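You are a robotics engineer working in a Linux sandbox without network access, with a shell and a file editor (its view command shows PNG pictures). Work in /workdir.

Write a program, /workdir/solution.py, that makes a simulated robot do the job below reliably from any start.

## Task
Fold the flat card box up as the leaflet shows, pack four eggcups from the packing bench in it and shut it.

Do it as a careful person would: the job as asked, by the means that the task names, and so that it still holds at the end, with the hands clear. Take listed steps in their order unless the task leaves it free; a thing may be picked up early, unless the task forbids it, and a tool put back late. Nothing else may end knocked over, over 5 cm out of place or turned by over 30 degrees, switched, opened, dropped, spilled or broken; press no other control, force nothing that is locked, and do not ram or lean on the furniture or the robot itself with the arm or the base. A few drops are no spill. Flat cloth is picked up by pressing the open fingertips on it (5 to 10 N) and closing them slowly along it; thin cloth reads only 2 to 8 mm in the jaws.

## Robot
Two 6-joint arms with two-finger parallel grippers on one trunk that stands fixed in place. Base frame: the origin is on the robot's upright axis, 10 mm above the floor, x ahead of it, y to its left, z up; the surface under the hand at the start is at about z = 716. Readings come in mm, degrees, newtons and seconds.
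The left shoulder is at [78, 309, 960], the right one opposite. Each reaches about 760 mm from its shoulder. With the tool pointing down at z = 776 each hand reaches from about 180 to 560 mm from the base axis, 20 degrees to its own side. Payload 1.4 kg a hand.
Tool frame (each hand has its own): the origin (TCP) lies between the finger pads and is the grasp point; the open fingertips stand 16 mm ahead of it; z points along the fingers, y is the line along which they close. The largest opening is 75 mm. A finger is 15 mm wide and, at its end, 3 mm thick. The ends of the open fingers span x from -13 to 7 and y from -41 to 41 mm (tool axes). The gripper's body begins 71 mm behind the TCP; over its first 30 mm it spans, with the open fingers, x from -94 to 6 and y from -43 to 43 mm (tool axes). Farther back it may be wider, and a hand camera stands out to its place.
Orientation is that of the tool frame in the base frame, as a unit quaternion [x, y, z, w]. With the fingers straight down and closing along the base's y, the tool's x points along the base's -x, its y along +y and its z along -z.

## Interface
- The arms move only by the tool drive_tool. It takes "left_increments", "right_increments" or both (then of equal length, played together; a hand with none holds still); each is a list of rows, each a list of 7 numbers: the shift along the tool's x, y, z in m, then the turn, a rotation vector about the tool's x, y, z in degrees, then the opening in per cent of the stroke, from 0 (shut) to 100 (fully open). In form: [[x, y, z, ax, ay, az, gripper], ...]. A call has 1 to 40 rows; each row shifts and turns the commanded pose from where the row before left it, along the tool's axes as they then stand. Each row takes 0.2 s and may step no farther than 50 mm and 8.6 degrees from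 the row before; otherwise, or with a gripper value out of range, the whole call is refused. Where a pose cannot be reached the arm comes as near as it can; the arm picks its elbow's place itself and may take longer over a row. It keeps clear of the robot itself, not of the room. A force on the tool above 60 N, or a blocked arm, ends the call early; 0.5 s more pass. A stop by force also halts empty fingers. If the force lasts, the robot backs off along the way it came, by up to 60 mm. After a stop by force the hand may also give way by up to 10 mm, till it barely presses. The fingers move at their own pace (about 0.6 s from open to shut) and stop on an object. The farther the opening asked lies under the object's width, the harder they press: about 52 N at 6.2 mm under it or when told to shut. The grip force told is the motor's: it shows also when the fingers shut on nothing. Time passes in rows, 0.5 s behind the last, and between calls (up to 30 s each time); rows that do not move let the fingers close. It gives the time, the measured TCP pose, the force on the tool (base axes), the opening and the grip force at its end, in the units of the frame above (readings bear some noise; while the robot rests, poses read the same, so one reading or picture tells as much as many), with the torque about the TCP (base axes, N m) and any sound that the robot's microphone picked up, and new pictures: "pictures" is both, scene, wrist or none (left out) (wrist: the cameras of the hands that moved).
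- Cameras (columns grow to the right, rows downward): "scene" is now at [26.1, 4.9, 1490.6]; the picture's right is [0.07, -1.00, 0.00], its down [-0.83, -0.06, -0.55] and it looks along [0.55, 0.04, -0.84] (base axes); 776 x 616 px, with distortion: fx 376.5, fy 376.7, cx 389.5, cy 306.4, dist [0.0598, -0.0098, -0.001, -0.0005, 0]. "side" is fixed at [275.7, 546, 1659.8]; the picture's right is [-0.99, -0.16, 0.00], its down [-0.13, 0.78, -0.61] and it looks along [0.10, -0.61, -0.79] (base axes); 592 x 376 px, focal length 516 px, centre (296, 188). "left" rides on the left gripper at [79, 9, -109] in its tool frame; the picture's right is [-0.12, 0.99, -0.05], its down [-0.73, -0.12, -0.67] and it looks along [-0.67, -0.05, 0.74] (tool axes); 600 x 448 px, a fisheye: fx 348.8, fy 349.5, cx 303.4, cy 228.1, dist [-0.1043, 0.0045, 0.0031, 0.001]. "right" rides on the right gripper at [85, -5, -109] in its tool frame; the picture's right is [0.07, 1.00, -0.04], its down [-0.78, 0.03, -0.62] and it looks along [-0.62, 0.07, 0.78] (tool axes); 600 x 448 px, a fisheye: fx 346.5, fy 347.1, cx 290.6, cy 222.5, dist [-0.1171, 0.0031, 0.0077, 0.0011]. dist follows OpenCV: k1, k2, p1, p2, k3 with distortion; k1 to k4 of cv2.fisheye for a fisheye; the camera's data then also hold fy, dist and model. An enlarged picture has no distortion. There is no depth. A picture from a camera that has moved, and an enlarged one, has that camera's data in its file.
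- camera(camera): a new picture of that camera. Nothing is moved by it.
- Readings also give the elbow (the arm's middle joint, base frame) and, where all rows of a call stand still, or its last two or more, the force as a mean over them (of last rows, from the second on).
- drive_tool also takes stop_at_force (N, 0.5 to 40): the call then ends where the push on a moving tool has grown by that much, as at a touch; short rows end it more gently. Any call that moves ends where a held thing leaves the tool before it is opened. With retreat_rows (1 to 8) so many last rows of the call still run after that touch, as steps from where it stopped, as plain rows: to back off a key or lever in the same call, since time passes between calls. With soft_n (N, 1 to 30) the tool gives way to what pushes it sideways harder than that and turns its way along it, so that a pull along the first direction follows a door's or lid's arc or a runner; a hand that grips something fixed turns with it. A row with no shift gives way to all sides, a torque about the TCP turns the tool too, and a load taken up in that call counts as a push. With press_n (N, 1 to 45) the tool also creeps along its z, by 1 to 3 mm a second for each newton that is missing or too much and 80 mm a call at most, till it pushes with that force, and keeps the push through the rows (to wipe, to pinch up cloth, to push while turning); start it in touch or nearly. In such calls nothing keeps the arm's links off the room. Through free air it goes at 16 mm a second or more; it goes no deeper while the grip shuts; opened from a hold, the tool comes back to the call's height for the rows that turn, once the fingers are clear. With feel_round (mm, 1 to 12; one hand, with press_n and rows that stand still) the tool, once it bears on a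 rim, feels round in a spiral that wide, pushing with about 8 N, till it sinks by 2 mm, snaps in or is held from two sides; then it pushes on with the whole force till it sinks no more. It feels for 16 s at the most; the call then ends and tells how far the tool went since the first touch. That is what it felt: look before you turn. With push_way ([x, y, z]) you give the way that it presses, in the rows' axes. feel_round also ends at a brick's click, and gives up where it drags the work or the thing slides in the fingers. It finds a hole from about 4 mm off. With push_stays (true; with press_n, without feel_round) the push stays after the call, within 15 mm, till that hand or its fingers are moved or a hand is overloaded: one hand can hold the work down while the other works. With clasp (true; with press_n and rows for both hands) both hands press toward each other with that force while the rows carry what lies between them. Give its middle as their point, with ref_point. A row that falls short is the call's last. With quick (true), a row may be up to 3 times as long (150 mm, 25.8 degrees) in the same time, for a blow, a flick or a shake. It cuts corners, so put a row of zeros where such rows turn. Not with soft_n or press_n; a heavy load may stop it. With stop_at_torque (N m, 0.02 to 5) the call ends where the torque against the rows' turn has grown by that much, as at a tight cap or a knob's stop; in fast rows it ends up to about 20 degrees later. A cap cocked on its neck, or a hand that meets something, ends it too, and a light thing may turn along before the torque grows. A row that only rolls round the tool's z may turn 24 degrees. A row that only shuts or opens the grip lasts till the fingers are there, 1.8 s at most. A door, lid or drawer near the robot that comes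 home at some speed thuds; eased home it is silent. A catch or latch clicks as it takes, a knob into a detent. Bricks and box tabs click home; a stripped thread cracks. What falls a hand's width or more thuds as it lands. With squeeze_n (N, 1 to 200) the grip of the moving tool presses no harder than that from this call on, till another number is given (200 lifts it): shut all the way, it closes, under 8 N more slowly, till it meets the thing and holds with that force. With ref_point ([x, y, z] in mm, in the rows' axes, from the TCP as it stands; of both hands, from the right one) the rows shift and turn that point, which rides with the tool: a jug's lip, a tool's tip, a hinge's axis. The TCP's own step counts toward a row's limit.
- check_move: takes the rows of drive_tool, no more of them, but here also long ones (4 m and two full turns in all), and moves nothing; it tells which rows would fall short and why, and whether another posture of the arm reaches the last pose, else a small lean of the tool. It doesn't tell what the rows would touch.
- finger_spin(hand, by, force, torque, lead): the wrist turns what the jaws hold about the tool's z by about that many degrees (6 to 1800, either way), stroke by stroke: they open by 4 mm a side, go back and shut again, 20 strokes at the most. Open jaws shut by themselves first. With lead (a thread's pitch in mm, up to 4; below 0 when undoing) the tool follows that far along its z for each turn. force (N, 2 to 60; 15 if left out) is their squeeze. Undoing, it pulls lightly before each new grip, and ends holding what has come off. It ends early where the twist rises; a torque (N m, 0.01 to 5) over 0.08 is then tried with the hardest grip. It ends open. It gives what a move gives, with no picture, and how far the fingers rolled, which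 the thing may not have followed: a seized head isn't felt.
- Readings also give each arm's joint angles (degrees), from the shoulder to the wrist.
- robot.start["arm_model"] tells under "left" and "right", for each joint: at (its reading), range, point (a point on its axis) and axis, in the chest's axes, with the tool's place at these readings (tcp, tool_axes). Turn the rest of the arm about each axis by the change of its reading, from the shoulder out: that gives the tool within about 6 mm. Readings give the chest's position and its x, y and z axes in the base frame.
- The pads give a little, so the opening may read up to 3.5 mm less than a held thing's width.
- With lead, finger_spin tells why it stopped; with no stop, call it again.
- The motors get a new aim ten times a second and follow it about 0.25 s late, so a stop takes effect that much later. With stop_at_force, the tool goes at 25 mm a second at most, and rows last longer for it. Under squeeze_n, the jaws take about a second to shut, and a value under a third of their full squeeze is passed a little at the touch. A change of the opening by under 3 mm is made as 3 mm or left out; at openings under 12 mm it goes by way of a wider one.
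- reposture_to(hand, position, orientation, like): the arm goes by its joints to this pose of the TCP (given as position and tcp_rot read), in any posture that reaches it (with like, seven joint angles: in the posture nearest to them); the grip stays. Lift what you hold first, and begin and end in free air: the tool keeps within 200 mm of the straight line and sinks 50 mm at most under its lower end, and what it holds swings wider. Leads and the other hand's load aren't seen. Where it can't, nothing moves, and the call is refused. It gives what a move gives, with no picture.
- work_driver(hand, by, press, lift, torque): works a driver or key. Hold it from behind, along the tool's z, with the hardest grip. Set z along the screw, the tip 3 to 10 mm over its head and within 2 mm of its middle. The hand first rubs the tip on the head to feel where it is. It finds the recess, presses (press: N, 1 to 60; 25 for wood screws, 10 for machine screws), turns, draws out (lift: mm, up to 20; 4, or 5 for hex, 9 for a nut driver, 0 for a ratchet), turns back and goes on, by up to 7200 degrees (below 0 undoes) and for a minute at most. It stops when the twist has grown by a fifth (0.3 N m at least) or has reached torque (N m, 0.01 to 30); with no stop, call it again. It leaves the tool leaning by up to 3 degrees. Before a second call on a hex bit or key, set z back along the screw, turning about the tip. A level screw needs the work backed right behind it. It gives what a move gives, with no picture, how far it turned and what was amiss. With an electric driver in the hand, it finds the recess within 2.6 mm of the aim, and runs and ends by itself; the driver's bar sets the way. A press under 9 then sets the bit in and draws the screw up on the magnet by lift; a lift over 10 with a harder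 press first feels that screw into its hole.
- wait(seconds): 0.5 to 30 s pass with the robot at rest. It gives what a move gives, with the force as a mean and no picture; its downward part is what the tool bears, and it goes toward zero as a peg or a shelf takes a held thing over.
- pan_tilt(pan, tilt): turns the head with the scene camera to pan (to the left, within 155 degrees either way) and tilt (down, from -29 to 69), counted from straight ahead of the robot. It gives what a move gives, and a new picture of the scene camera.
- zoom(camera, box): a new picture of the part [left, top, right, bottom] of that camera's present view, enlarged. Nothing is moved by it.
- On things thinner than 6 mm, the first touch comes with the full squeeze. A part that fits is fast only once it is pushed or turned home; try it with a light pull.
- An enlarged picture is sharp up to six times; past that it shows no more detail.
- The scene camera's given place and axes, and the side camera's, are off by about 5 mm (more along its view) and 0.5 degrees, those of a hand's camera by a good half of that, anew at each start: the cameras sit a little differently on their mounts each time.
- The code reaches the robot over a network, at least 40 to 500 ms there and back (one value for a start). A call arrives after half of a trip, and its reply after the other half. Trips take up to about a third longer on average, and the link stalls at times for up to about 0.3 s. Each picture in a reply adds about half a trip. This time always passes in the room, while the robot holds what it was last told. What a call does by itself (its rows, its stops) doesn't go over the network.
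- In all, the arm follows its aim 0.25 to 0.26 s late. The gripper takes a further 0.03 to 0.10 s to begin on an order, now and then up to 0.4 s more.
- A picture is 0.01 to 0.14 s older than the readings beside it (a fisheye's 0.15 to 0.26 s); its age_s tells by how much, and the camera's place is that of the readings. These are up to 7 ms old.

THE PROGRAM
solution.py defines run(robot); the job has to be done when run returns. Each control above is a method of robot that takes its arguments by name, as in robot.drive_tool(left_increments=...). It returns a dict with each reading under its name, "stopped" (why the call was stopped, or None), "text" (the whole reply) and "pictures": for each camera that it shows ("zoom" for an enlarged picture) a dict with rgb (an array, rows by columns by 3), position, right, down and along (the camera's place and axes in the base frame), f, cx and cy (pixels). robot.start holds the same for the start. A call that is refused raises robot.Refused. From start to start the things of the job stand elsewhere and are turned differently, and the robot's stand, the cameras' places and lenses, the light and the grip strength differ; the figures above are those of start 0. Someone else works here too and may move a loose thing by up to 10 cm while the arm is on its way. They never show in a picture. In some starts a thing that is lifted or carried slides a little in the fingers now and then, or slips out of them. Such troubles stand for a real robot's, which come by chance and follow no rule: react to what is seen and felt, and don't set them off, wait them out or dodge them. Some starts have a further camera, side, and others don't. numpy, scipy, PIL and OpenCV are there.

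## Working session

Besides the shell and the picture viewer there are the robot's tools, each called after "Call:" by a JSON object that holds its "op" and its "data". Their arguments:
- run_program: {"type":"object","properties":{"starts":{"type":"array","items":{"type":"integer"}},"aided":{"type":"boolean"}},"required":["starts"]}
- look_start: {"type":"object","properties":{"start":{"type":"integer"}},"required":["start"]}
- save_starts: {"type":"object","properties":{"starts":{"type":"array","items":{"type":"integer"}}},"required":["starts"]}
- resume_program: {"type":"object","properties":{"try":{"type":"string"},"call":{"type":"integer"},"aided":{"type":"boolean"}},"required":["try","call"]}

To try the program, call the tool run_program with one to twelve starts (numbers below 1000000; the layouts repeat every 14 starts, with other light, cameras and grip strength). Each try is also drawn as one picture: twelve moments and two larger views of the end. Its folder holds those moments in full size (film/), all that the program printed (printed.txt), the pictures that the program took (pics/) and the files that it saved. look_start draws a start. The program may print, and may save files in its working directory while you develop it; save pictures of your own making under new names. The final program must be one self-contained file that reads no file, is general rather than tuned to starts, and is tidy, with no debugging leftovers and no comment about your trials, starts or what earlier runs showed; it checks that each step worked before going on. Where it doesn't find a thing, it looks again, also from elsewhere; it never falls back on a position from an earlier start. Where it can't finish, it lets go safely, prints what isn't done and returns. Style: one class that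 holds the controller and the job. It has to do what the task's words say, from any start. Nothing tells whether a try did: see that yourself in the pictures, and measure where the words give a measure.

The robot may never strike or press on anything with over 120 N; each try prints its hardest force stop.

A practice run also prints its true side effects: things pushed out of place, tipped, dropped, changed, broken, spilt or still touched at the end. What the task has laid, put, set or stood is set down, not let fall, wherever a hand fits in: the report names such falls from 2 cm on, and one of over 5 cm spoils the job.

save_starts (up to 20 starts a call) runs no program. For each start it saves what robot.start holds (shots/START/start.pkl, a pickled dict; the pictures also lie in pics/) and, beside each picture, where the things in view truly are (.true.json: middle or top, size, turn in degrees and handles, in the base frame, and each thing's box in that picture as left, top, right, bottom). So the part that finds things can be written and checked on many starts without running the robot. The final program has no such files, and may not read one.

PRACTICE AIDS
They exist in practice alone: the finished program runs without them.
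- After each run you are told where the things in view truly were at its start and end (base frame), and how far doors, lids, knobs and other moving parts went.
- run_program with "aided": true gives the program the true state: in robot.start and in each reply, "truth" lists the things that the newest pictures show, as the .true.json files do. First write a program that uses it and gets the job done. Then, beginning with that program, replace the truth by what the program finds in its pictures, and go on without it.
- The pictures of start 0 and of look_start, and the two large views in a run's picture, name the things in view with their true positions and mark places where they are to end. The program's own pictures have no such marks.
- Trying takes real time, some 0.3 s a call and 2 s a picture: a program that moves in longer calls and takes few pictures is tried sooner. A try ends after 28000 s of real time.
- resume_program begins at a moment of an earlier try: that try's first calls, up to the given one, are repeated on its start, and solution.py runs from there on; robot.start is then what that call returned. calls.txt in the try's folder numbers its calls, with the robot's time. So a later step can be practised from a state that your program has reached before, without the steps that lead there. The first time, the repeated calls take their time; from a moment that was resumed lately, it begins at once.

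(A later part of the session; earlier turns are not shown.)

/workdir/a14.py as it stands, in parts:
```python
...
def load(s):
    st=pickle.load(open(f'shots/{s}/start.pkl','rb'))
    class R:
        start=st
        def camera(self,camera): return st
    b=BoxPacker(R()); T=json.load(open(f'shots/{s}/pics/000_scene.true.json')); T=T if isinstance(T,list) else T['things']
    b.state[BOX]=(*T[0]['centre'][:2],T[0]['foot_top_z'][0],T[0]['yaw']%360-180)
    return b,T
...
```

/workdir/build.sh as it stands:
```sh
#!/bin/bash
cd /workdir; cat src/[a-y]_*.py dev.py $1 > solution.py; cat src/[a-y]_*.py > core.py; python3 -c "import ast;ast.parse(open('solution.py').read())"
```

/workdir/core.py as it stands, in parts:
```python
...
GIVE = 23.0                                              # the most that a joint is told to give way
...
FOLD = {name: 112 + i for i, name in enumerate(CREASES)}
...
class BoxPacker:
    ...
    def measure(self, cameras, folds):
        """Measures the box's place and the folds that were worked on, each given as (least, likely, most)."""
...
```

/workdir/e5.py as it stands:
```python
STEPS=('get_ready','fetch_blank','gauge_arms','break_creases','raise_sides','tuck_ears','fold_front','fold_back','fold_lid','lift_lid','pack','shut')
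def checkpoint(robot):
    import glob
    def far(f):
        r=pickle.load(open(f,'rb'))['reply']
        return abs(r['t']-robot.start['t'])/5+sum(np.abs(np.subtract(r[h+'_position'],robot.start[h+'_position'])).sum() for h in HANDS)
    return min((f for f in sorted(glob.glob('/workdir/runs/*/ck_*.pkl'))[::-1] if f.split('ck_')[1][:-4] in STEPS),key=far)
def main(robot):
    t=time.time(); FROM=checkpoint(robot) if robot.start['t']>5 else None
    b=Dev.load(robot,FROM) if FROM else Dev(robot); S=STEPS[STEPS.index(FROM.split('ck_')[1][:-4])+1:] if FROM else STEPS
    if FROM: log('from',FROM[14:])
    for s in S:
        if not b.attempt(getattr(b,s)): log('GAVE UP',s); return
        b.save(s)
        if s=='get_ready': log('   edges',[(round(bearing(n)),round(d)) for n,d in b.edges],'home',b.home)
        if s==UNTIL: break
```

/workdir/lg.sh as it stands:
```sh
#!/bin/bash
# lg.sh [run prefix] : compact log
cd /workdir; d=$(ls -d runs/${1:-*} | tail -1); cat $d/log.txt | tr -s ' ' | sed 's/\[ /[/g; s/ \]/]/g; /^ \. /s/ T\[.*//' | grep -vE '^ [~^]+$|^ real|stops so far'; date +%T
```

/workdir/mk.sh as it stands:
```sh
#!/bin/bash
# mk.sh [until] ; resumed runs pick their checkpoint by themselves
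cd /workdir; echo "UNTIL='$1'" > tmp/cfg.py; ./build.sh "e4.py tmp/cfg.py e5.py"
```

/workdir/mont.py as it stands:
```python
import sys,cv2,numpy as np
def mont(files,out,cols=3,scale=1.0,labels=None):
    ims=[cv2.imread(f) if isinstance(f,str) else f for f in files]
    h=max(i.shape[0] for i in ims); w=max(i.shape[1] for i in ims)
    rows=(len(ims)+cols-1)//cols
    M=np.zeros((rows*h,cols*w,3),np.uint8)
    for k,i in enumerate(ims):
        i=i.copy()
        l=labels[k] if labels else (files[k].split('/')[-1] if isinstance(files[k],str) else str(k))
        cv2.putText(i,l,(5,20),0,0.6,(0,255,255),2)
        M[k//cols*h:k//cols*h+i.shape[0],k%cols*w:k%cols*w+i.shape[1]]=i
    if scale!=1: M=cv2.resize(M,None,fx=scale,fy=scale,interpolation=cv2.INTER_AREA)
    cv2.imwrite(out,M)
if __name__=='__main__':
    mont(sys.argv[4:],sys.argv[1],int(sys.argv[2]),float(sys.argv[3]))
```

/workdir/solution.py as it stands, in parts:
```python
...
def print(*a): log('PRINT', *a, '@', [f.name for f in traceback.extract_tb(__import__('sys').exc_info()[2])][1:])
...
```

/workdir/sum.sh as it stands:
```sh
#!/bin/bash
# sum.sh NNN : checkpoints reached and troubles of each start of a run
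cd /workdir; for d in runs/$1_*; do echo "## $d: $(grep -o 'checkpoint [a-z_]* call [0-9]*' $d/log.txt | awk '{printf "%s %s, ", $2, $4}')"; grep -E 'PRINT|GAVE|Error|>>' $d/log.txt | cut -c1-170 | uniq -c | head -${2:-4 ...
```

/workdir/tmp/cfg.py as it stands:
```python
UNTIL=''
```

```bash
cd /workdir && ./sum.sh 065 8; ./lg.sh 065_start1 | cut -c1-220 | tail -40
```

```text
## runs/065_start1: get_ready 69, 
      1    >> 92 stops so far: 1
      1    >> 92 stopped in row 10 (left hand): the arm was blocked; the commanded pose is now the measured one
      1 PRINT While folding the near side: a move was cut short: stopped in row 10 (left hand): the arm was blocked; the commanded pose is now the measured one @ ['<lambda>', 'be
      1    >> 93 stops so far: 1
      1    >> 94 stops so far: 1
      1    >> 97 stops so far: 1
      1    >> 99 stops so far: 1
      1    >> 100 stops so far: 1
## runs/065_start10: 
      3 PRINT While trying to find the things and stand the eggcups aside: no room could be cleared on the bench @ ['get_ready', 'clear_cups']
      1 GAVE UP get_ready
## runs/065_start13: get_ready 69, 
      1    >> 143 stops so far: 1
      1    >> 143 stopped in row 9 (left hand): the arm was blocked; the commanded pose is now the measured one
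      1 PRINT While folding the near side: a move was cut short: stopped in row 9 (left hand): the arm was blocked; the commanded pose is now the measured one @ ['<lambda>', 'ben
      1    >> 144 stops so far: 1
      1    >> 145 stops so far: 1
      1    >> 148 stops so far: 1
      1    >> 150 stops so far: 1
      1    >> 151 stops so far: 1
## runs/065_start4: get_ready 79, fetch_blank 204, gauge_arms 256, break_creases 379, raise_sides 428, tuck_ears 481, fold_front 517, fold_back 540, 
      1    >> 513 heard: click, click
      1    >> 556 stops so far: 1
      1    >> 556 stopped in row 9 (left hand): the arm was blocked; the commanded pose is now the measured one
      1 PRINT While folding the far wing: a move was cut short: stopped in row 9 (left hand): the arm was blocked; the commanded pose is now the measured one @ ['<lambda>', 'bend
      1    >> 557 stops so far: 1
      1    >> 558 stops so far: 1
      1    >> 561 stops so far: 1
      1    >> 563 stops so far: 1
## runs/065_start5: get_ready 79, 
      1    >> 104 stops so far: 1
      1    >> 104 stopped in row 14 (left hand): the arm was blocked (hand on something outside); the commanded pose is now the measured one
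      1 PRINT While folding the near side: a move was cut short: stopped in row 14 (left hand): the arm was blocked (hand on something outside); the commanded pose is now the mea
      1    >> 105 stops so far: 1
      1    >> 106 stops so far: 1
      1    >> 107 stops so far: 1
      1    >> 110 stops so far: 1
      1    >> 112 stops so far: 1
 >> 119 stopped in row 10 (left hand): the arm was blocked; the commanded pose is now the measured one
PRINT While folding the near side: a move was cut short: stopped in row 10 (left hand): the arm was blocked; the commanded pose is now the measured one @ ['<lambda>', 'bend', 'stance', 'hold', 'move', 'play', 'play']
121 LOOK s324/337 r176/179 [491.3 -270.3 0.3] err [7. 2.4 -0.] NS=18(18) 
PRINT While trying to slide the blank between the hands: the near side does not stay folded @ ['fetch_blank', 'fold']
124 LOOK s333/341 [491.2 -270.3 0.3] err [6.9 2.4 -0.] 
 >> 128 stopped in row 10 (left hand): the arm was blocked; the commanded pose is now the measured one
PRINT While folding the near side: a move was cut short: stopped in row 10 (left hand): the arm was blocked; the commanded pose is now the measured one @ ['<lambda>', 'bend', 'stance', 'hold', 'move', 'play', 'play']
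130 LOOK s328/341 r174/178 [487.1 -266.7 0.9] err [7.8 2. -0.1] NS=17(18) 
133 LOOK s325/341 [487.2 -266.6 0.9] err [7.8 2. -0.1] 
 >> 137 stopped in row 10 (left hand): the arm was blocked; the commanded pose is now the measured one
PRINT While folding the near side: a move was cut short: stopped in row 10 (left hand): the arm was blocked; the commanded pose is now the measured one @ ['<lambda>', 'bend', 'stance', 'hold', 'move', 'play', 'play']
139 LOOK s326/341 r174/177 [484. -263.4 1.4] err [7.7 1.9 -0.4] NS=18(18) 
142 LOOK s321/337 [483.9 -263.4 1.5] err [7.7 1.9 -0.4] 
 >> 146 stopped in row 10 (left hand): the arm was blocked; the commanded pose is now the measured one
PRINT While folding the near side: a move was cut short: stopped in row 10 (left hand): the arm was blocked; the commanded pose is now the measured one @ ['<lambda>', 'bend', 'stance', 'hold', 'move', 'play', 'play']
148 LOOK s326/338 r173/175 [479. -258.4 2.3] err [8.2 1.3 -0.2] NS=18(18) 
151 LOOK s330/341 [479.1 -258.3 2.3] err [8.2 1.3 -0.2] 
 >> 155 stopped in row 10 (left hand): the arm was blocked; the commanded pose is now the measured one
PRINT While folding the near side: a move was cut short: stopped in row 10 (left hand): the arm was blocked; the commanded pose is now the measured one @ ['<lambda>', 'bend', 'stance', 'hold', 'move', 'play', 'play']
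157 LOOK s323/341 r172/173 [470.8 -249.4 3.4] err [8.7 0.9 -0.5] NS=18(18) 
PRINT While trying to slide the blank between the hands: the near side does not stay folded @ ['fetch_blank', 'fold']
160 LOOK s325/341 [470.8 -249.5 3.4] err [8.7 0.9 -0.5] 
 >> 164 stopped in row 10 (left hand): the arm was blocked; the commanded pose is now the measured one
PRINT While folding the near side: a move was cut short: stopped in row 10 (left hand): the arm was blocked; the commanded pose is now the measured one @ ['<lambda>', 'bend', 'stance', 'hold', 'move', 'play', 'play']
166 LOOK s325/341 r168/171 [462.5 -241.3 4.4] err [9.5 0.7 -0.3] NS=18(18) 
169 LOOK s324/341 [462.6 -241.4 4.5] err [9.6 0.6 -0.3] 
 >> 173 stopped in row 9 (left hand): the arm was blocked; the commanded pose is now the measured one
PRINT While folding the near side: a move was cut short: stopped in row 9 (left hand): the arm was blocked; the commanded pose is now the measured one @ ['<lambda>', 'bend', 'stance', 'hold', 'move', 'play', 'play']
175 LOOK s324/339 r165/168 [455.1 -234.5 5.4] err [9.9 0.4 -0.4] NS=18(18) 
178 LOOK s325/339 [455. -234.5 5.4] err [9.9 0.4 -0.4] 
 >> 182 stopped in row 9 (left hand): the arm was blocked; the commanded pose is now the measured one
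PRINT While folding the near side: a move was cut short: stopped in row 9 (left hand): the arm was blocked; the commanded pose is now the measured one @ ['<lambda>', 'bend', 'stance', 'hold', 'move', 'play', 'play']
184 LOOK s327/339 r163/166 [447.9 -228.1 6.2] err [9.8 -0.2 -0.2] NS=18(18) 
187 LOOK s326/340 [447.9 -228.2 6.2] err [9.8 -0.2 -0.2] 
 >> 191 stopped in row 9 (left hand): the arm was blocked; the commanded pose is now the measured one
PRINT While folding the near side: a move was cut short: stopped in row 9 (left hand): the arm was blocked; the commanded pose is now the measured one @ ['<lambda>', 'bend', 'stance', 'hold', 'move', 'play', 'play']
193 LOOK s329/341 r160/164 [441.4 -222.8 7.1] err [10.5 -0.2 -0.2] NS=19(18) 
PRINT While trying to slide the blank between the hands: the near side does not stay folded @ ['fetch_blank', 'fold']
GAVE UP fetch_blank
23:34:52
```

```bash
cd /workdir && ./lg.sh 065_start10 | cut -c1-220 | head -30; ./lg.sh 065_start4 | grep -v '^ \.' | cut -c1-200 | head -120
```

```text
 mount right [-1.6 -1.8 2.6 0. -0.1 -0.]
22 cal r184/188 r71/72 r149/153 r178/196 r177/188 r143/148 [516.9 -187.4 733.5 -32.6] T[518 -193 729 -33 t0] lid=0.0
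29 cal l0/101 l0/236 l0/222 [516.9 -187.4 733.5 -32.6] T[518 -193 729 -33 t0] lid=0.0?
32 LOOK s335/341 [516.6 -187.6 -32.6] err [-1.4 5.4 0.4] 
36 carry [500. 59.] [526. 360.] False
41 carry [501. 59.] [526. 360.] False
46 carry [501. 59.] [526. 360.] False
51 carry [501. 59.] [526. 360.] False
56 carry [501. 59.] [526. 360.] False
61 carry [501. 59.] [526. 360.] False
66 carry [501. 59.] [526. 360.] False
71 carry [501. 59.] [526. 360.] False
76 carry [501. 59.] [526. 360.] False
81 carry [501. 59.] [526. 360.] False
86 carry [501. 59.] [526. 360.] False
91 carry [501. 59.] [526. 360.] False
PRINT While trying to find the things and stand the eggcups aside: no room could be cleared on the bench @ ['get_ready', 'clear_cups']
 mount right [-2. -1.8 2.6 -0. 0.1 -0.]
113 cal r186/197 r72/72 r149/153 r180/194 r179/188 r149/149 [516.6 -187.5 733.9 -32.6] T[518 -193 729 -33 t0] lid=0.0
120 cal l0/100 l0/235 l0/235 [516.6 -187.5 733.9 -32.6] T[518 -193 729 -33 t0] lid=0.0?
123 LOOK s336/341 [516.2 -187.7 -32.6] err [-1.8 5.3 0.4] 
127 carry [500. 59.] [526. 360.] False
132 carry [500. 59.] [526. 360.] False
137 carry [500. 59.] [526. 360.] False
142 carry [500. 59.] [526. 360.] False
147 carry [500. 59.] [526. 360.] False
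152 carry [500. 59.] [526. 360.] False
157 carry [500. 59.] [526. 360.] False
162 carry [500. 59.] [526. 360.] False
167 carry [500. 59.] [526. 360.] False
 mount right [1. -1.3 4.8 0. 0. -0.]
22 cal r188/192 r76/76 r152/153 r192/206 r189/194 r148/148 [352.1 -157.3 721.8 -8.9] T[351 -161 718 -9 t0] lid=0.0
31 cal l153/154 l71/72 l237/266 l145/152 [355. -159. 720.1 -9.2] T[351 -161 718 -9 t0] lid=0.0?
34 LOOK s334/341 [354.5 -159. -9.2] err [3.3 2.3 -0.2] 
46 carry [537. 34.] [406. 360.] True
57 carry [453. 102.] [328. 360.] True
68 carry [322. 134.] [598. 300.] True
79 carry [268. 31.] [598. 222.] True
== checkpoint get_ready call 79 t 172.1 T[351 -161 718 -9 t0] 
 edges [(4, 237), (-92, -426)] home [398. -5. 0.]
83 LOOK r114/128 [356.8 -159.9 -9.3] err [5.4 1.1 -0.3] 
94 LOOK s247/267 r194/196 [345.3 -158.2 -8.6] err [5.7 1.8 -0.3] FS=21(19) 
98 LOOK s312/341 [345.3 -158.2 -8.7] err [5.8 2. -0.7] 
102 LOOK s223/251 [345.9 -159. -8.8] err [5.7 2. -0.2] 
112 LOOK s148/200 r122/173 [345.5 -159.4 -9.] err [5.9 2. -0.1] FS=43(56) 
118 LOOK s282/394 [345.5 -159.8 -9.] err [5.8 2.5 -0.] 
122 LOOK s202/294 [345.4 -160.2 -9.] err [5.8 2.2 -0.1] FS=43(56) 
131 LOOK s134/178 r130/175 [345.3 -160.3 -9.] err [5.7 2.1 -0.1] FS=14(61) 
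137 LOOK s254/341 [345.4 -160.5 -9.] err [5.1 2.2 -0.] 
141 LOOK s184/251 [345.5 -161. -9.1] err [5.7 2.4 -0.3] FS=15(61) 
150 LOOK s144/180 r137/175 [345.6 -161.3 -9.1] err [5.8 2.1 -0.3] FS=12(64) 
156 LOOK s255/341 [345.4 -162. -9.1] err [5.2 2.2 -0.1] 
160 LOOK s182/250 [345.7 -162.2 -9.1] err [5.9 2.2 -0.4] FS=12(64) 
169 LOOK s153/195 r149/205 [345.6 -162.4 -9.1] err [6. 2.2 -0.2] FS=70(65) 
174 drag [398. -5. 0.]
183 LOOK s324/376 [386.1 -7.2 1.] err [6.1 0.8 0.] FS=68() 
184 drag [398. -5. 0.]
193 LOOK s323/376 [385.9 -1.3 0.6] err [6.9 0.7 -0.4] FS=67() 
194 drag [398. -5. 0.]
203 LOOK s325/376 [386.5 -4.2 0.8] err [7.5 -0.2 -0.2] FS=68() 
== checkpoint fetch_blank call 204 t 497.7 T[379 -4 718 1 t0] FS=65.4?
 mount right [1. -1.4 5. 0. 0. 0.]
229 cal r187/245 r245/308 r153/218 r125/159 r78/112 r130/139 r128/155 r169/204 r187/246 r183/277 [386.7 -4.2 719.6 0.8] T[379 -4 718 1 t0] lid=0.0
 mount left [0. 2.8 -0.2 0.1 -0. 0.]
256 cal l140/186 l238/267 l114/129 l118/143 l93/140 l195/266 l161/227 l169/196 l109/123 l253/284 [386.5 -4.1 720.3 0.8] T[379 -4 718 1 t0] lid=0.0?
== checkpoint gauge_arms call 256 t 586.1 T[379 -4 718 1 t0] FS=65.4
261 LOOK l130/158 [387. -4.4 0.9] err [8.2 -0.2 -0.4] 
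272 LOOK s284/317 l232/272 [385.2 -14.6 0.6] err [7.6 0. -0.4] inner=16(21) 
278 LOOK r84/105 [389.3 -17. 0.4] err [11.7 -2.4 -0.7] 
289 LOOK s306/365 r195/240 [375.5 -16.4 0.2] err [7.7 0.4 -0.5] FW=18(20) 
292 drag [398. -5. 0.]
301 LOOK s326/378 [382.8 -5.1 1.6] err [7.8 -0.1 -0.4] FS=68() 
305 LOOK r66/92 [384.4 -7.3 1.5] err [9.4 -2. -0.5] 
316 LOOK s322/379 r207/259 [383.3 -3.6 1.3] err [7.8 0.2 -0.7] flap=14(21) 
322 LOOK r59/97 [384.8 -4.7 1.2] err [9.3 -0.9 -0.8] flap=14(21) 
333 LOOK s326/379 r207/259 [381.1 -1.4 1.6] err [8.1 0.4 -0.4] flap=24(31) 
336 drag [398. -5. 0.]
345 LOOK s326/379 [381.7 -5.9 1.6] err [7.7 0.1 -0.4] FS=68() 
349 LOOK r114/134 [382.5 -5.1 1.5] err [8.7 1.1 -0.5] 
360 LOOK s207/237 r195/235 [386.5 -6.7 1.7] err [7.9 0.1 -0.6] NS=22(23) 
366 LOOK r59/67 [388.6 -4.7 1.6] err [10. 2.1 -0.5] 
377 LOOK s274/344 r216/283 [384.5 -4.7 2.7] err [7.8 0.1 -0.2] NW=20(23) 
== checkpoint break_creases call 379 t 902.5 T[377 -5 718 3 t0] inner=20.8? flap=30.7 FS=64.9? FW=20.2 NS=22.8 NW=23.3
380 drag [398. -5. 0.]
389 LOOK s310/378 [387. -4.4 0.8] err [8. 0.6 -0.2] FS=69() 
391 LOOK s312/379 [386.8 -4.3 0.8] err [7.8 0.7 -0.2] 
395 LOOK s241/295 [386.7 -4.4 0.9] err [7.9 0. -0.3] 
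405 LOOK s154/178 r132/191 [386.7 -4.7 0.6] err [8.1 -0.1 -0.4] FS=89(86) FFE=-13(-10) FBE=-10(-10) 
411 LOOK s284/355 [386.8 -5.2 0.7] err [7.8 -0.2 -0.3] 
415 LOOK s235/278 [386.6 -5.2 0.7] err [8. 0.2 -0.3] 
426 LOOK s89/148 r70/147 [386.7 -5.4 0.8] err [7.5 0.2 -0.4] NS=107(93) NFE=-20(-36) NBE=-50(-36) 
== checkpoint raise_sides call 428 t 1043.1 T[379 -6 718 1 t0] inner=20.8 flap=30.7? FS=86.0 FFE=-10.5 FBE=-10.4 FW=20.2? NS=93.0 NFE=-36.1 NBE=-36.1 NW=23.2?
437 LOOK s141/236 r105/222 [386.7 -5.7 0.9] err [7.5 -0.1 -0.3] FS=87(84) FBE=87(85) NS=107(93) NFE=-20(-36) 
448 LOOK s125/180 r86/135 [387. -5.9 0.7] err [7.8 -0.1 -0.6] NS=88(86) NFE=-20(-36) NBE=86(86) 
454 LOOK s257/363 [387. -6.1 0.8] err [8. -0.1 -0.2] 
458 LOOK s149/226 [386.7 -5.9 0.8] err [7.5 0.1 -0.6] NFE=-20(-36) 
468 LOOK s151/212 l144/204 [386.8 -5.9 0.7] err [7.6 0.1 -0.6] FS=87(85) FFE=85(85) NFE=-20(-36) 
479 LOOK s117/159 l91/132 [386.6 -6.2 0.8] err [7.4 0. -0.6] NS=89(87) NFE=88(86) 
== checkpoint tuck_ears call 481 t 1175.6 T[379 -6 718 1 t0] inner=20.8 flap=30.7? FS=84.6 FFE=84.9 FBE=84.7 FW=20.1? NS=87.1 NFE=85.9 NBE=86.2 NW=23.2?
488 LOOK s124/177 l151/237 [386.1 -6.1 0.8] err [6.9 0.1 -0.6] front=47(44) inner=19(24) 
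499 LOOK s124/166 l154/235 [386.3 -6.2 0.8] err [7.1 -0. -0.5] front=46(45) inner=46(49) 
 >> 513 heard: click, click
== checkpoint fold_front call 517 t 1262.3 T[379 -7 718 1 t0] front=89.5 rim=92.6 inner=86.6 flap=30.7? FS=89.7 FFE=89.6 FBE=84.7 FW=20.1? NS=89.7 NFE=89.6 NBE=86.2 NW=23.2?
521 LOOK s230/325 [386.5 -6.9 0.9] err [7.5 0.1 -0.1] 
525 LOOK s171/238 [386.6 -6.5 0.7] err [7.4 0.1 -0.5] 
532 LOOK s145/259 r68/148 [387.1 -6.3 0.6] err [7.8 0.5 -0.9] back=33() 
538 LOOK s120/184 r153/248 [387.2 -6.9 0.8] err [7.8 -0.1 -0.4] back=4(4) 
== checkpoint fold_back call 540 t 1321.8 T[379 -7 718 1 t0] front=89.4 rim=92.6 inner=86.6 back=4.2 lid=-2.7? flap=32.2? FS=89.7 FFE=89.6 FBE=84.8 FW=20.1? NS=89.7 NFE=89.6 NBE=86.3 NW=23.2?
544 LOOK s232/327 [388.3 -6.9 0.7] err [8.3 0.1 -0.3] 
548 LOOK s119/193 [388.3 -7.9 0.8] err [7.9 -1.2 -0.3] 
552 LOOK s232/326 [388.1 -6.3 0.5] err [8.1 -0.3 -0.5] 
 >> 556 stopped in row 9 (left hand): the arm was blocked; the commanded pose is now the measured one
PRINT While folding the far wing: a move was cut short: stopped in row 9 (left hand): the arm was blocked; the commanded pose is now the measured one @ ['<lambda>', 'bend', 'stance', 'hold', 'move', '
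558 LOOK s248/379 r0/0 [388.9 1.3 -1.4] err [7.9 -0.7 -0.4] FW=42() 
561 LOOK s252/380 [389. 1.3 -1.4] err [8. -0.7 -0.4] 
 >> 565 stopped in row 8 (left hand): the arm was blocked (hand on something outside); the commanded pose is now the measured one
PRINT While folding the far wing: a move was cut short: stopped in row 8 (left hand): the arm was blocked (hand on something outside); the commanded pose is now the measured one @ ['pin', 'hold', 'mov
567 LOOK s251/381 r0/0 [385.2 9.3 -2.1] err [8.2 -0.7 -0.1] FW=42() 
570 LOOK s247/383 [385.1 9.3 -2.1] err [8.1 -0.7 -0.1] 
574 LOOK s107/231 [385.1 8.7 -2.2] err [7.5 0.6 -0.7] FW=43(20) 
578 LOOK s249/375 [384.7 10. -2.3] err [7.7 -1. -0.3] 
 >> 582 stopped in row 8 (left hand): the arm was blocked; the commanded pose is now the measured one
PRINT While folding the far wing: a move was cut short: stopped in row 8 (left hand): the arm was blocked; the commanded pose is now the measured one @ ['<lambda>', 'bend', 'stance', 'hold', 'move', '
584 LOOK s255/375 r0/0 [385.9 17.6 -4.5] err [7.9 -1.4 -0.5] FW=42() 
587 LOOK s262/375 [386. 17.7 -4.6] err [8. -1.3 -0.6] 
591 LOOK s0/225 [386. 17.7 -4.6] err [7.8 -0.9 -0.1] FW=41(20) LOST
594 LOOK s248/375 [385.1 20.5 -5.2] err [8.1 -0.5 -0.2] 
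596 LOOK s257/377 [385. 20.5 -5.1] err [8. -0.5 -0.1] 
 >> 600 stopped in row 8 (left hand): the arm was blocked; the commanded pose is now the measured one
PRINT While folding the far wing: a move was cut short: stopped in row 8 (left hand): the arm was blocked; the commanded pose is now the measured one @ ['<lambda>', 'bend', 'stance', 'hold', 'move', '
602 LOOK s259/377 r0/0 [383.5 27.6 -6.4] err [7.5 -0.4 -0.4] FW=44() 
PRINT While trying to fold the lid's wings and flap: the far wing does not stay folded @ ['fold_lid', 'fold']
605 LOOK s261/377 [383.5 27.7 -6.4] err [7.5 -0.3 -0.4] 
609 LOOK s0/222 [383.5 27.7 -6.4] err [7.4 -0.3 -0.1] FW=43(20) LOST
612 LOOK s264/376 [382.8 29.9 -6.9] err [7.8 -1.1 0.1] 
614 LOOK s263/375 [382.8 30. -6.9] err [7.8 -1. 0.1] 
618 LOOK s117/218 [382.1 31.2 -7.1] err [7.1 0.5 -0.5] FW=43(20) 
628 LOOK s87/152 r92/123 [382.4 30.4 -6.9] err [7.4 -0.3 -0.3] FW=15(16) 
634 LOOK s244/326 [381.1 34.5 -7.9] err [7.1 -1.5 0.1] 
638 LOOK s0/183 [381.1 34.5 -7.9] err [7.1 -1.4 0.2] LOST
641 LOOK s246/329 [379.5 39.6 -9.] err [7.5 -1.4 0.] 
643 LOOK s240/326 [379.5 39.6 -9.] err [7.5 -1.4 -0.] 
647 LOOK s0/170 [379.5 39.6 -9.] err [7.9 -1. -0.1] LOST
650 LOOK s240/328 [378. 43.6 -10.3] err [8. -1.4 -0.3] 
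660 LOOK s0/291 r0/186 [378. 43.6 -10.3] err [27.1 -15.8 18.7] FW=95(17) LOST
663 LOOK s0/296 [378. 43.6 -10.3] err [27. -15.4 18.7] FW=95() LOST
666 LOOK s218/370 [359.1 57.9 -29.4] err [8.1 -1.1 -0.4] FW=42() 
668 LOOK s221/369 [359.1 57.9 -29.4] err [8.1 -1.1 -0.4] 
672 LOOK s94/200 [362.6 59.3 -31.4] err [11.8 0.4 -2.4] FW=41(17) 
676 LOOK s195/317 [356.1 62.1 -30.1] err [8.1 -1.9 -0.1] 
```

```bash
cd /workdir && for f in a13.py a14.py a15.py a16.py a17.py a18.py; do echo "#### $f"; head -c 1500 $f; echo; done; cat e4.py
```

```text
#### a13.py
import pickle,glob,numpy as np,cv2
from core import *
np.set_printoptions(precision=1,suppress=True,linewidth=200)
out=[]
for f in sorted(glob.glob('runs/021_start4/p*.pkl')):
    p,d=pickle.load(open(f,'rb'))
    if p['camera']=='scene' or 'dist' not in p or p.get('dist') is None: continue
    b=BoxPacker.__new__(BoxPacker); b.__dict__.update(d); p['rgb']=cv2.imdecode(p['rgb'],1)
    pl=b.eye(p)[0]; l=b.local(pl)
    X,Y=np.meshgrid(np.arange(-90,90,.25),np.arange(65,100,.25))
    P=np.stack([X,Y,3+0*X],-1)@turn(b.state[BOX[3]]*EZ).T+b.state[BOX[:3]]
    u=b.pixels(p,P)
    if ((u>0)&(u<(600,448))).all(-1).mean()<.9 or np.linalg.norm(l-(0,80,0))>280: continue
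    if not b.fit(p)[0]: continue
    P=np.stack([X,Y,3+0*X],-1)@turn(b.state[BOX[3]]*EZ).T+b.state[BOX[:3]]; u=b.pixels(p,P).astype(np.float32)
    im=cv2.remap(p['rgb'],u[...,0],u[...,1],cv2.INTER_CUBIC)[...,::-1].copy()
    for y in (75,80,85): im[int((y-65)*4),::12]=(0,0,255)
    cv2.putText(im,str(l.round()),(260,130),0,.45,(255,255,255)); out.append(im)
print(len(out)); cv2.imwrite('tmp/a.png',np.vstack(out[:5]))

#### a14.py
from core import *
import pickle,json
def load(s):
    st=pickle.load(open(f'shots/{s}/start.pkl','rb'))
    class R:
        start=st
        def camera(self,camera): return st
    b=BoxPacker(R()); T=json.load(open(f'shots/{s}/pics/000_scene.true.json')); T=T if isinstance(T,list) else T['things']
    b.state[BOX]=(*T[0]['centre'][:2],T[0]['foot_top_z'][0],T[0]['yaw']%360-180)
    return b,T
if __name__=='__main__':
  rows=[]
  for s in range(0,20):
    b,T=load(s); row=[]
    C=[t['centre'][:2] for t in T if t['name']=='eggcup'][:2]
    for cam in ('scene','left','right'):
        p=b.shoot(cam)
        for c in C[:2 if cam=='scene' else 1]: row.append(b.bench_map(p,34,np.array(c)-50,(100,100),1.0))
    rows.append(np.hstack(row))
  im=np.vstack([np.hstack(rows[i:i+3]) for i in range(0,18,3)])
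  cv2.imwrite('tmp/a.png',(255*(im[...,::-1]/255)**.8).astype(np.uint8))

#### a15.py
from a14 import *
import time
np.set_printoptions(precision=2,suppress=True,linewidth=200)
ims=[]
for s in range(20):
    b,T=load(s); p=b.shoot('scene'); t=time.time(); b.cups=b.find_cups(p); t=time.time()-t
    C=np.array([t['centre'][:2] for t in T if t['name']=='eggcup'])
    o=[s,len(C),np.array(b.scores),'%.2f'%b.rest,np.array([np.linalg.norm(C-c[:2],axis=1).min() for c in b.cups]).round(),'%.1fs'%t]
    im=(255*(b.bench_map(p)[...,::-1]/255)**.7).astype(np.uint8).copy()
    for inw,m in ((0,(300,80,0)),(-90,(520,300,0))):
        n,d=b.find_edge(p,inw,np.array(m)); o.append('%.0f %.0f %.2f'%(bearing(n),d,b.rest))
        P=[((d*n+k*np.cross(EZ,n))[:2]-MAP_ORIGIN)[::-1]/2 for k in (-900,900)]
        cv2.line(im,tuple(np.int32(P[0])),tuple(np.int32(P[1])),(0,0,255),1)
    print(*o); ims.append(cv2.resize(im[:330,300:720][::-1,::-1],None,fx=.7,fy=.7,interpolation=cv2.INTER_AREA))
cv2.imwrite('tmp/a.png',np.vstack([np.hstack(ims[i:i+5]) for i in range(0,20,5)]))

#### a16.py
from a14 import *
import time
np.set_printoptions(precision=0,suppress=True,linewidth=200)
for s in range(14):
    b,T=load(s); p=b.scene=b.shoot('scene'); true=b.state[BOX].copy(); b.state[BOX]=(450,-150,724,0); t=time.time(); b.find_box(p); b.find_box(p); r=b.fit(p)
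    b.cups=[np.r_[t['centre'][:2],b.state[BOX[2]]] for t in T if t['name']=='eggcup']
    o=[s,b.state[BOX]-true,r]
    b.edges=[b.find_edge(p,0,np.array([300,80,0]),.25),b.find_edge(p,-90,np.array([520,300,0]),.8)]
    b.paper=b.find_paper(p); b.paper=b.paper[np.abs(b.paper[:,1])<300]
    px=b.paper[np.abs(b.paper[:,1]+75)<285,0].min(); b.home=np.array([np.clip(px-175,370,398),-5,0]); o+=[px,round(b.edges[1][1])]
    b.goal['right']=b.solve('right',np.array([200,-560,950.]),down(-60))[0]
    def carry(c,q):
        g=b.cup_grips(c,q); m=b.margin('left',[b.cup_way(c,*g[0],75),b.cup_way(q,*g[1],60)],b.obstacles()); o.append('%s l%d m%d'%(q[:2],g[0][1],m)); return True
    b.carry=carry
    try: b.clear_cups()
    except RuntimeError as e: o=o[:10]+[e]
    print(*o,'%.0fs'%(time.time()-t))

#### a17.py
from feas import *
for name,c,out,w in (('NS',(-81.5,-30),180,50.2),('NW',(-77,-230),180,41.6)):
  for x in (420,440,460):
    o=[]
    for y,th in ((0,0),(-120,7),(-200,7),(-120,-10),(-120,20)):
        b=D(R); b.out=[]; b.state[BOX]=(x,y,722,th)
        for h in HANDS: b.retire(h)
        try: b.prise('right',c,out,w,20)
        except RuntimeError: b.out.append('FAIL')
        o.append(' '.join(b.out).replace('prise:','') or 'ok')
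    print(name,x,o)

#### a18.py
from a14 import *
np.set_printoptions(precision=0,suppress=True,linewidth=200)
for s in range(20):
    b,T=load(s); p=b.scene=b.shoot('scene'); true=b.state[BOX].copy(); b.state[BOX]=(450,-150,724,0); b.find_box(p); b.find_box(p); r=b.fit(p)
    b.cups=[np.r_[t['centre'][:2],b.state[BOX[2]]] for t in T if t['name']=='eggcup']
    n,d=b.find_edge(p,0,np.array([300,80,0]),.25)
    print(s,'ang %.0f'%bearing(n),'x at y=0,-230,-305:',np.array([(d-y*n[1])/n[0] for y in (0,-230,-305)]),'box',true)

def W(b,x,y,z,yaw,lean=0,toward=0,g=None,F=(0,0,0),at=(0,0,0)):
    th=b.state[BOX[3]]
    return Way(b.spot(x,y,z),down(yaw+th,lean,toward+th),g,np.r_[turn(th*EZ)@np.array(F,float),turn(th*EZ)@np.cross(at,F)])
def snap(b,cam='scene',at=(0,0,30),half=230):
    if not hasattr(b,'sc'): b.sc={k:v for k,v in b.shoot('scene').items() if k!='rgb'}
    u=b.pixels(b.sc,b.spot(*at)); h=half*b.sc['f']/np.linalg.norm(b.spot(*at)-b.sc['position'])
    return b.shoot('scene',[u[0]-h,u[1]-h*.79,u[0]+h,u[1]+h*.79])
def side(b,at=(0,0,30),half=130):
    P=b.robot.start['pictures']['side'] if 'side' in b.robot.start.get('pictures',{}) else pickle.load(open('/workdir/shots/4/start.pkl','rb'))['pictures']['side']
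    v=np.array([P['right'],P['down'],P['along']])@(b.spot(*at)-P['position']); u=project(P,v); h=half*P['f']/v[2]; box=[int(x) for x in (u[0]-h,u[1]-h*.63,u[0]+h,u[1]+h*.63)]
    r=b.call('camera',camera='side')['pictures']['side'] if box is None else b.call('zoom',camera='side',box=box)['pictures']['zoom']
    cv2.imwrite('p%03d_side.jpg'%b.ncall,r['rgb'][...,::-1])
def truebox(b):
    T=b.T; M={'near side':(-81.5,0),'far side':(81.5,0),'front':(0,86.5),'back':(0,-86.5)}
    ks=[k for k in M if k in b.fresh]
    A=np.array([M[k] for k in ks]+[(0,0)]);B=np.array([T[k]['pivot'][:2] for k in ks]+[T['']['centre'][:2]])
    a=A-A.mean(0);c=B-B.mean(0); th=np.degrees(np.arctan2(np.sum(a[:,0]*c[:,1]-a[:,1]*c[:,0]),np.sum(a*c))) if len(ks)>1 else T['']['yaw']%360-180
    return np.r_[B.mean(0)-turn(th*EZ)[:2,:2]@A.mean(0),th]
def sync(b): b.state[BOX[[0,1,3]]]=truebox(b)+(3,2,0)
def look(b):
    for n in CREASES:
        if n in b.T: b.state[FOLD[n]]=b.T[n]['now']
    b.forget(BOX[[0,1,3]],(6,6,2)); BoxPacker.fit(b,b.overview())
def folds(b):
    for n in CREASES:
        if n in b.T: b.state[FOLD[n]]=b.T[n]['now']
```

```bash
cd /workdir && ./lg.sh 065_start5 | cut -c1-200 | sed -n 1,32p; ./lg.sh 065_start13 | cut -c1-200 | sed -n 1,40p
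```

```text
 mount right [2.3 -3. 0.4 0.1 0.1 -0.]
22 cal r165/186 r76/77 r109/121 r171/199 r209/229 r194/209 [359.1 -172.4 718.1 31.6] T[358 -174 717 32 t0] lid=0.0
32 cal l210/250 l196/222 l95/167 l251/269 [354.8 -168.9 719.6 31.9] T[358 -174 717 32 t0] lid=0.0?
34 LOOK s323/341 [354.7 -169. 31.9] err [-3.6 4.5 0.2] 
46 carry [418. 54.] [406. 360.] True
57 carry [366. 163.] [484. 360.] True
68 carry [308. 62.] [562. 360.] True
79 carry [278. 150.] [574. 282.] True
== checkpoint get_ready call 79 t 174.2 T[358 -174 717 32 t0] 
 edges [(-2, 222), (-85, -377)] home [370. -5. 0.]
83 LOOK r123/123 [355.5 -167.8 31.8] err [-2.5 5.8 -0.1] 
 . 87 a 28 u 47.1 v -2 z 25.6 Fu -4.4 Fv 0.3 Fz -35.7 g 57.0 17
 . 91 a 50 u 36.7 v -1 z 38.2 Fu -4.3 Fv 0.2 Fz -21.7 g 46.7 18
94 LOOK s223/238 r181/212 [355.9 -168.4 32.2] err [-3.1 4.4 0.2] NS=20(21) 
98 LOOK s329/341 [355.8 -168.4 32.2] err [-3.2 4.4 0.1] 
102 LOOK s252/264 [355.8 -168.4 32.2] err [-3.2 4.4 0.2] 
 >> 104 stopped in row 14 (left hand): the arm was blocked (hand on something outside); the commanded pose is now the measured one
PRINT While folding the near side: a move was cut short: stopped in row 14 (left hand): the arm was blocked (hand on something outside); the commanded pose is now the measured one @ ['<lambda>', 'bend
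107 LOOK s329/341 r92/100 [355.8 -168.2 32.2] err [-3.3 4.6 0.1] NS=21(21) 
110 LOOK s329/341 [355.8 -168.2 32.2] err [-3.2 4.6 0.1] 
 >> 114 stopped in row 9 (left hand): the arm was blocked (hand on something outside); the commanded pose is now the measured one
PRINT While folding the near side: a move was cut short: stopped in row 9 (left hand): the arm was blocked (hand on something outside); the commanded pose is now the measured one @ ['<lambda>', 'bend'
116 LOOK s328/341 r92/99 [355.4 -167.6 32.3] err [-3.6 4.2 0.2] NS=20(21) 
119 LOOK s328/341 [355.3 -167.6 32.3] err [-3.7 4.2 0.2] 
 >> 123 stopped in row 9 (left hand): the arm was blocked (hand on something outside); the commanded pose is now the measured one
PRINT While folding the near side: a move was cut short: stopped in row 9 (left hand): the arm was blocked (hand on something outside); the commanded pose is now the measured one @ ['<lambda>', 'bend'
125 LOOK s328/341 r94/99 [354.7 -166.9 32.3] err [-3.3 4.5 0.2] NS=21(21) 
128 LOOK s328/341 [354.8 -166.9 32.3] err [-3.2 4.6 0.2] 
 >> 132 stopped in row 9 (left hand): the arm was blocked (hand on something outside); the commanded pose is now the measured one
PRINT While folding the near side: a move was cut short: stopped in row 9 (left hand): the arm was blocked (hand on something outside); the commanded pose is now the measured one @ ['<lambda>', 'bend'
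134 LOOK s326/341 r95/99 [354.6 -166.6 32.3] err [-3.4 4.2 0.2] NS=21(21) 
PRINT While trying to slide the blank between the hands: the near side does not stay folded @ ['fetch_blank', 'fold']
 mount right [-1.6 2.1 4.2 -0.1 -0.1 0.1]
22 cal r174/178 r79/80 r115/116 r190/197 r205/215 r137/137 [482.3 -179.2 734.4 10.] T[487 -184 732 10 t0] lid=0.0
32 cal l195/209 l67/68 l267/277 l182/185 [482.8 -179.9 734.6 9.9] T[487 -184 732 10 t0] lid=0.0?
35 LOOK s338/341 [482.5 -180. 9.9] err [-4.5 4. -0.1] 
47 carry [508. 120.] [598. 300.] True
58 carry [419. 58.] [598. 222.] True
69 carry [405. 169.] [598. 144.] True
== checkpoint get_ready call 69 t 155.6 T[487 -184 732 10 t0] 
 edges [(5, 353), (-89, -385)] home [398. -5. 0.]
73 LOOK r113/114 [483.6 -179.5 9.8] err [-3.4 4.1 -0.3] 
 . 77 a 28 u -13.6 v -1 z 2.9 Fu -4.5 Fv 0.9 Fz -32.1 g 0.0 37
 . 81 a 46 u -13.5 v -2 z 3.5 Fu -2.6 Fv 0.8 Fz -21.1 g 0.0 32
84 LOOK s268/270 r192/193 [482.2 -180.1 9.9] err [-4.8 3.9 -0.1] NS=1(0) 
90 LOOK r116/116 [483.5 -180. 9.7] err [-3.5 4. -0.3] 
 . 94 a 28 u -12.1 v -0 z 2.7 Fu -4.2 Fv 0.8 Fz -32.6 g 0.0 11
 . 98 a 46 u -13.4 v -1 z 3.9 Fu -2.4 Fv 0.6 Fz -21.6 g 0.0 11
101 LOOK s268/271 r194/195 [481.9 -180.2 9.7] err [-4.3 3.8 -0.2] NS=0(0) 
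107 LOOK r116/116 [483.1 -180.3 9.5] err [-3.1 3.7 -0.4] 
 . 111 a 28 u -12.5 v -1 z 2.8 Fu -4.4 Fv 0.8 Fz -32.1 g 0.0 44
 . 115 a 46 u -15.5 v -2 z 3.6 Fu -2.4 Fv 0.9 Fz -21.3 g 0.0 28
118 LOOK s272/274 r189/191 [481.4 -180.5 9.6] err [-4.6 4.1 -0.2] NS=0(0) 
124 LOOK r113/115 [482.6 -180.5 9.4] err [-3.4 4.1 -0.4] 
 . 128 a 28 u 42.9 v 0 z 18.9 Fu -4.2 Fv 0.2 Fz -34.4 g 47.8 33
 . 132 a 46 u 33.0 v -2 z 35.4 Fu -2.7 Fv 0.2 Fz -25.5 g 53.8 12
135 LOOK s266/274 r183/193 [487. -180.8 9.5] err [-5. 4.2 -0.5] NS=17(18) 
139 LOOK s333/341 [486.9 -180.9 9.6] err [-5.1 4.1 -0.4] 
 >> 143 stopped in row 9 (left hand): the arm was blocked; the commanded pose is now the measured one
PRINT While folding the near side: a move was cut short: stopped in row 9 (left hand): the arm was blocked; the commanded pose is now the measured one @ ['<lambda>', 'bend', 'stance', 'hold', 'move', 
145 LOOK s330/341 r92/93 [485.1 -179.6 9.8] err [-4.9 3.4 -0.2] NS=17() 
148 LOOK s332/341 [485.1 -179.6 9.8] err [-4.9 3.4 -0.2] 
 >> 152 stopped in row 9 (left hand): the arm was blocked; the commanded pose is now the measured one
PRINT While folding the near side: a move was cut short: stopped in row 9 (left hand): the arm was blocked; the commanded pose is now the measured one @ ['<lambda>', 'bend', 'stance', 'hold', 'move', 
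154 LOOK s331/341 r90/90 [482.8 -178.1 10.1] err [-4.2 3.9 0.1] NS=17() 
157 LOOK s329/341 [482.8 -178.1 10.1] err [-4.2 3.9 0.1] 
 >> 161 stopped in row 9 (left hand): the arm was blocked; the commanded pose is now the measured one
PRINT While folding the near side: a move was cut short: stopped in row 9 (left hand): the arm was blocked; the commanded pose is now the measured one @ ['<lambda>', 'bend', 'stance', 'hold', 'move', 
163 LOOK s331/341 r89/89 [480.5 -177. 10.3] err [-4.5 4. -0.7] NS=17() 
166 LOOK s328/339 [480.4 -176.9 10.3] err [-4.6 4.1 -0.7] 
 >> 170 stopped in row 9 (left hand): the arm was blocked; the commanded pose is now the measured one
PRINT While folding the near side: a move was cut short: stopped in row 9 (left hand): the arm was blocked; the commanded pose is now the measured one @ ['<lambda>', 'bend', 'stance', 'hold', 'move', 
```

```bash
cd /workdir && ls runs/065_start13 | grep -v '^[pmt][0-9]' ; sed -n 70,78p runs/065_start13/calls.txt | cut -c1-300; python3 mont.py tmp/a.png 3 0.75 runs/065_start13/p074_right.jpg runs/065_start13/p085_scene.jpg runs/065_start4/p113_scene.jpg runs/065_start4/p114_right.jpg runs/065_start4/p132_scene.jpg runs/065_start4/p133_right.jpg
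```

```text
calls.txt
ck_get_ready.pkl
film
film.png
log.txt
pics
printed.txt
solution.py
70 160.7 s drive_tool
71 165.0 s drive_tool
72 166.1 s drive_tool
73 167.6 s drive_tool
74 168.0 s camera
75 171.0 s drive_tool
76 172.6 s drive_tool
77 179.1 s drive_tool
78 181.7 s drive_tool
```

View /workdir/tmp/a.png

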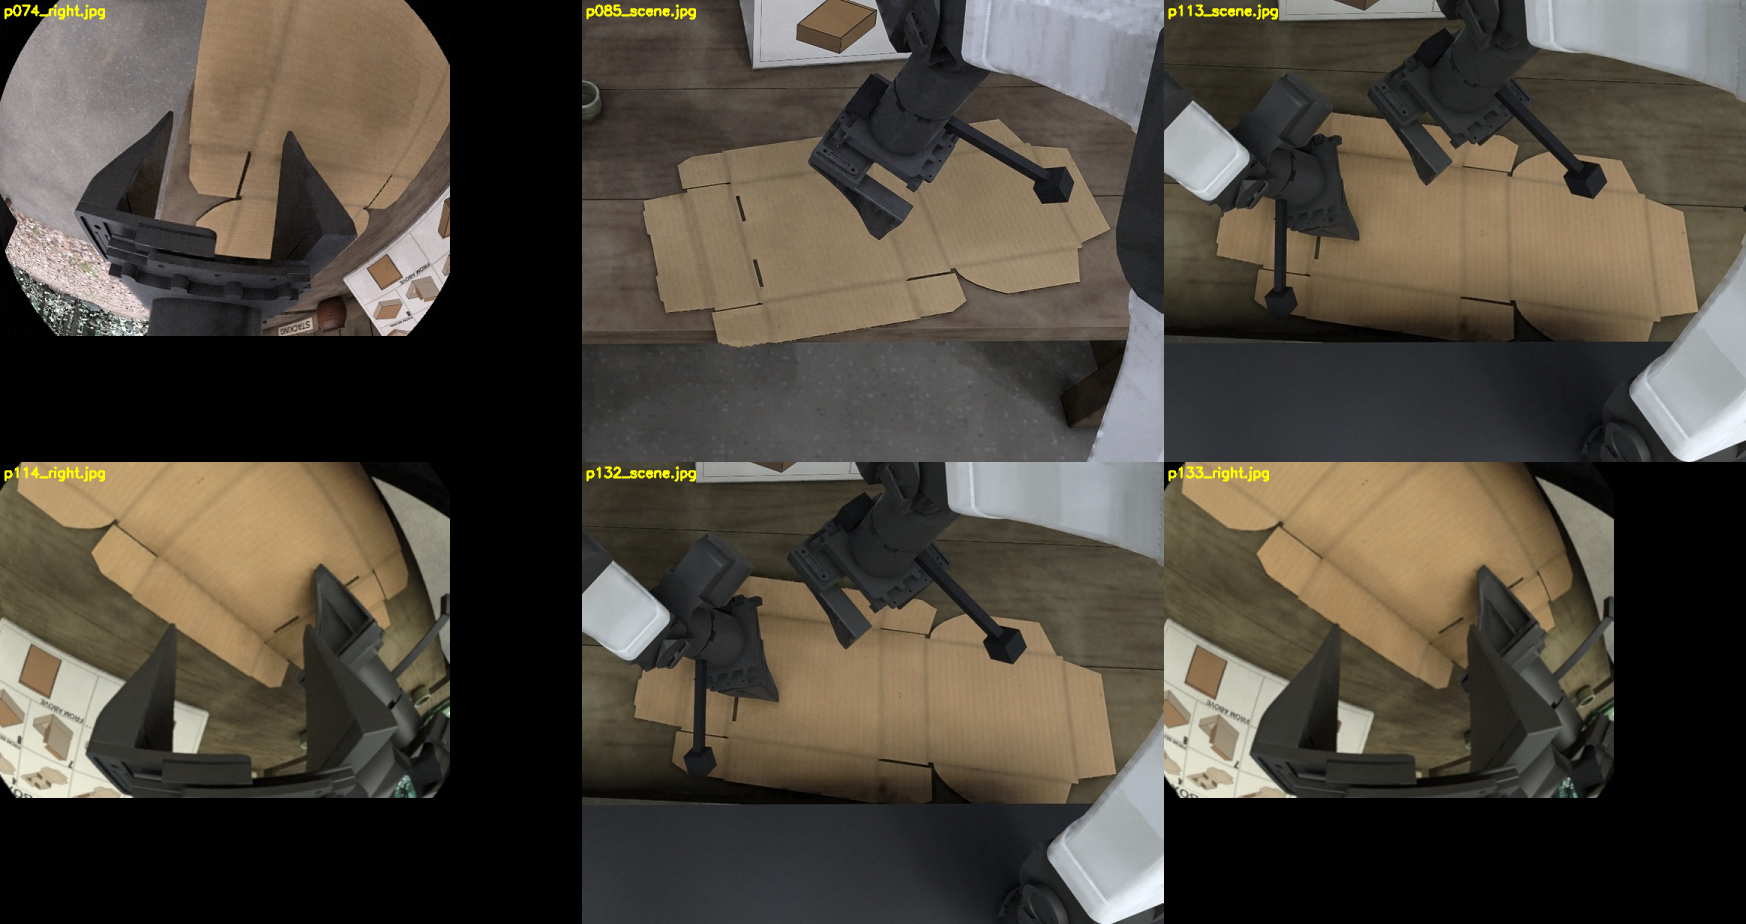

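```bash
cd /workdir
cat > v1.py <<'E'
import pickle,glob,sys,os,time
from core import *
np.set_printoptions(precision=1,suppress=True,linewidth=200)
def short(n): return ''.join(w[0] for w in n.split()).upper() if ' ' in n else n
def picture(d,n):
    p,_=pickle.load(open(f'{d}/p{n:03d}.pkl','rb')); p['rgb']=cv2.imread(glob.glob(f'{d}/p{n:03d}_*.jpg')[0])[...,::-1]; return p
def case(f,cls=BoxPacker):
    d,n=os.path.dirname(f),int(os.path.basename(f)[1:-4]); cams,folds,st=pickle.load(open(f,'rb'))
    if not folds or not os.path.exists(f'{d}/t{n:03d}.pkl'): return
    T,fresh=pickle.load(open(f'{d}/t{n:03d}.pkl','rb'))
    if not any(k in fresh for k in folds): return
    b=cls.__new__(cls); b.__dict__.update(st); P={c:picture(d,n+1+i) for i,c in enumerate(cams)}
    b.overview=lambda:P['scene']; b.shoot=lambda c:P[c]
    return b,cams,folds,{k:T[k]['now'] for k in T if k in FOLD},fresh,P
def one(f):
    c=case(f)
    if not c: return
    b,cams,folds,T,fresh,P=c
    for k in T:
        if k not in folds and k in fresh and abs(T[k]-b.state[FOLD[k]])>12: b.state[FOLD[k]]=T[k]
    ok=b.measure(cams,folds)
    return f,ok,[(k,b.state[FOLD[k]],T[k]) for k in folds if k in fresh]
if __name__=='__main__':
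    from multiprocessing import Pool
    F=sorted(f for a in sys.argv[1:] for f in glob.glob(f'runs/{a}*/m*.pkl')); t=time.time()
    R=[r for r in Pool(2).map(one,F) if r]; E={}
    for f,ok,L in R:
        if ok:
            for k,a,tr in L: E.setdefault(short(k),[]).append(a-tr)
    print(' | '.join(f[5:-4].replace('_start','s').replace('/m',':')+' '+('' if ok else 'LOST ')+' '.join('%s=%.0f(%.0f)'%(short(k),a,tr) for k,a,tr in L if abs(a-tr)>6) for f,ok,L in R if not ok or any(abs(a-tr)>6 for k,a,tr in L)))
    print(len(R),'cases %.0fs'%(time.time()-t),' '.join('%s n%d %.1f±%.1f'%(k,len(e),np.median(e),1.5*np.median(np.abs(e-np.median(e)))) for k,e in E.items()))
E
./mk.sh; OMP_NUM_THREADS=1 python3 v1.py 058 059 06
```

```text
058s4:272 FFE=-20(-14) | 058s4:284 NBE=-14(-21) | 064s4:264 FFE=-20(-14) | 064s4:352 LOST NS=90(29) NFE=-20(0) NBE=-20(0) | 065s4:112 FS=43(56) | 065s4:131 FS=14(61) | 065s4:150 FS=12(64) | 065s4:316 flap=14(21) | 065s4:333 flap=24(31) | 065s4:426 NS=107(93) NFE=-20(-36) NBE=-50(-36) | 065s4:660 LOST FW=95(17) | 065s4:690 FW=8(16) | 065s4:718 LOST FW=95(52)
121 cases 37s inner n11 -1.2±2.0 FS n20 0.9±2.4 FW n11 1.0±0.8 NS n60 -0.4±1.1 NW n7 -1.9±0.8 flap n7 -2.1±4.6 FFE n5 -2.3±3.4 FBE n6 1.3±1.2 NFE n9 0.1±1.6 NBE n21 1.6±1.1 front n4 1.5±0.4 back n2 0.1±0.2
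```

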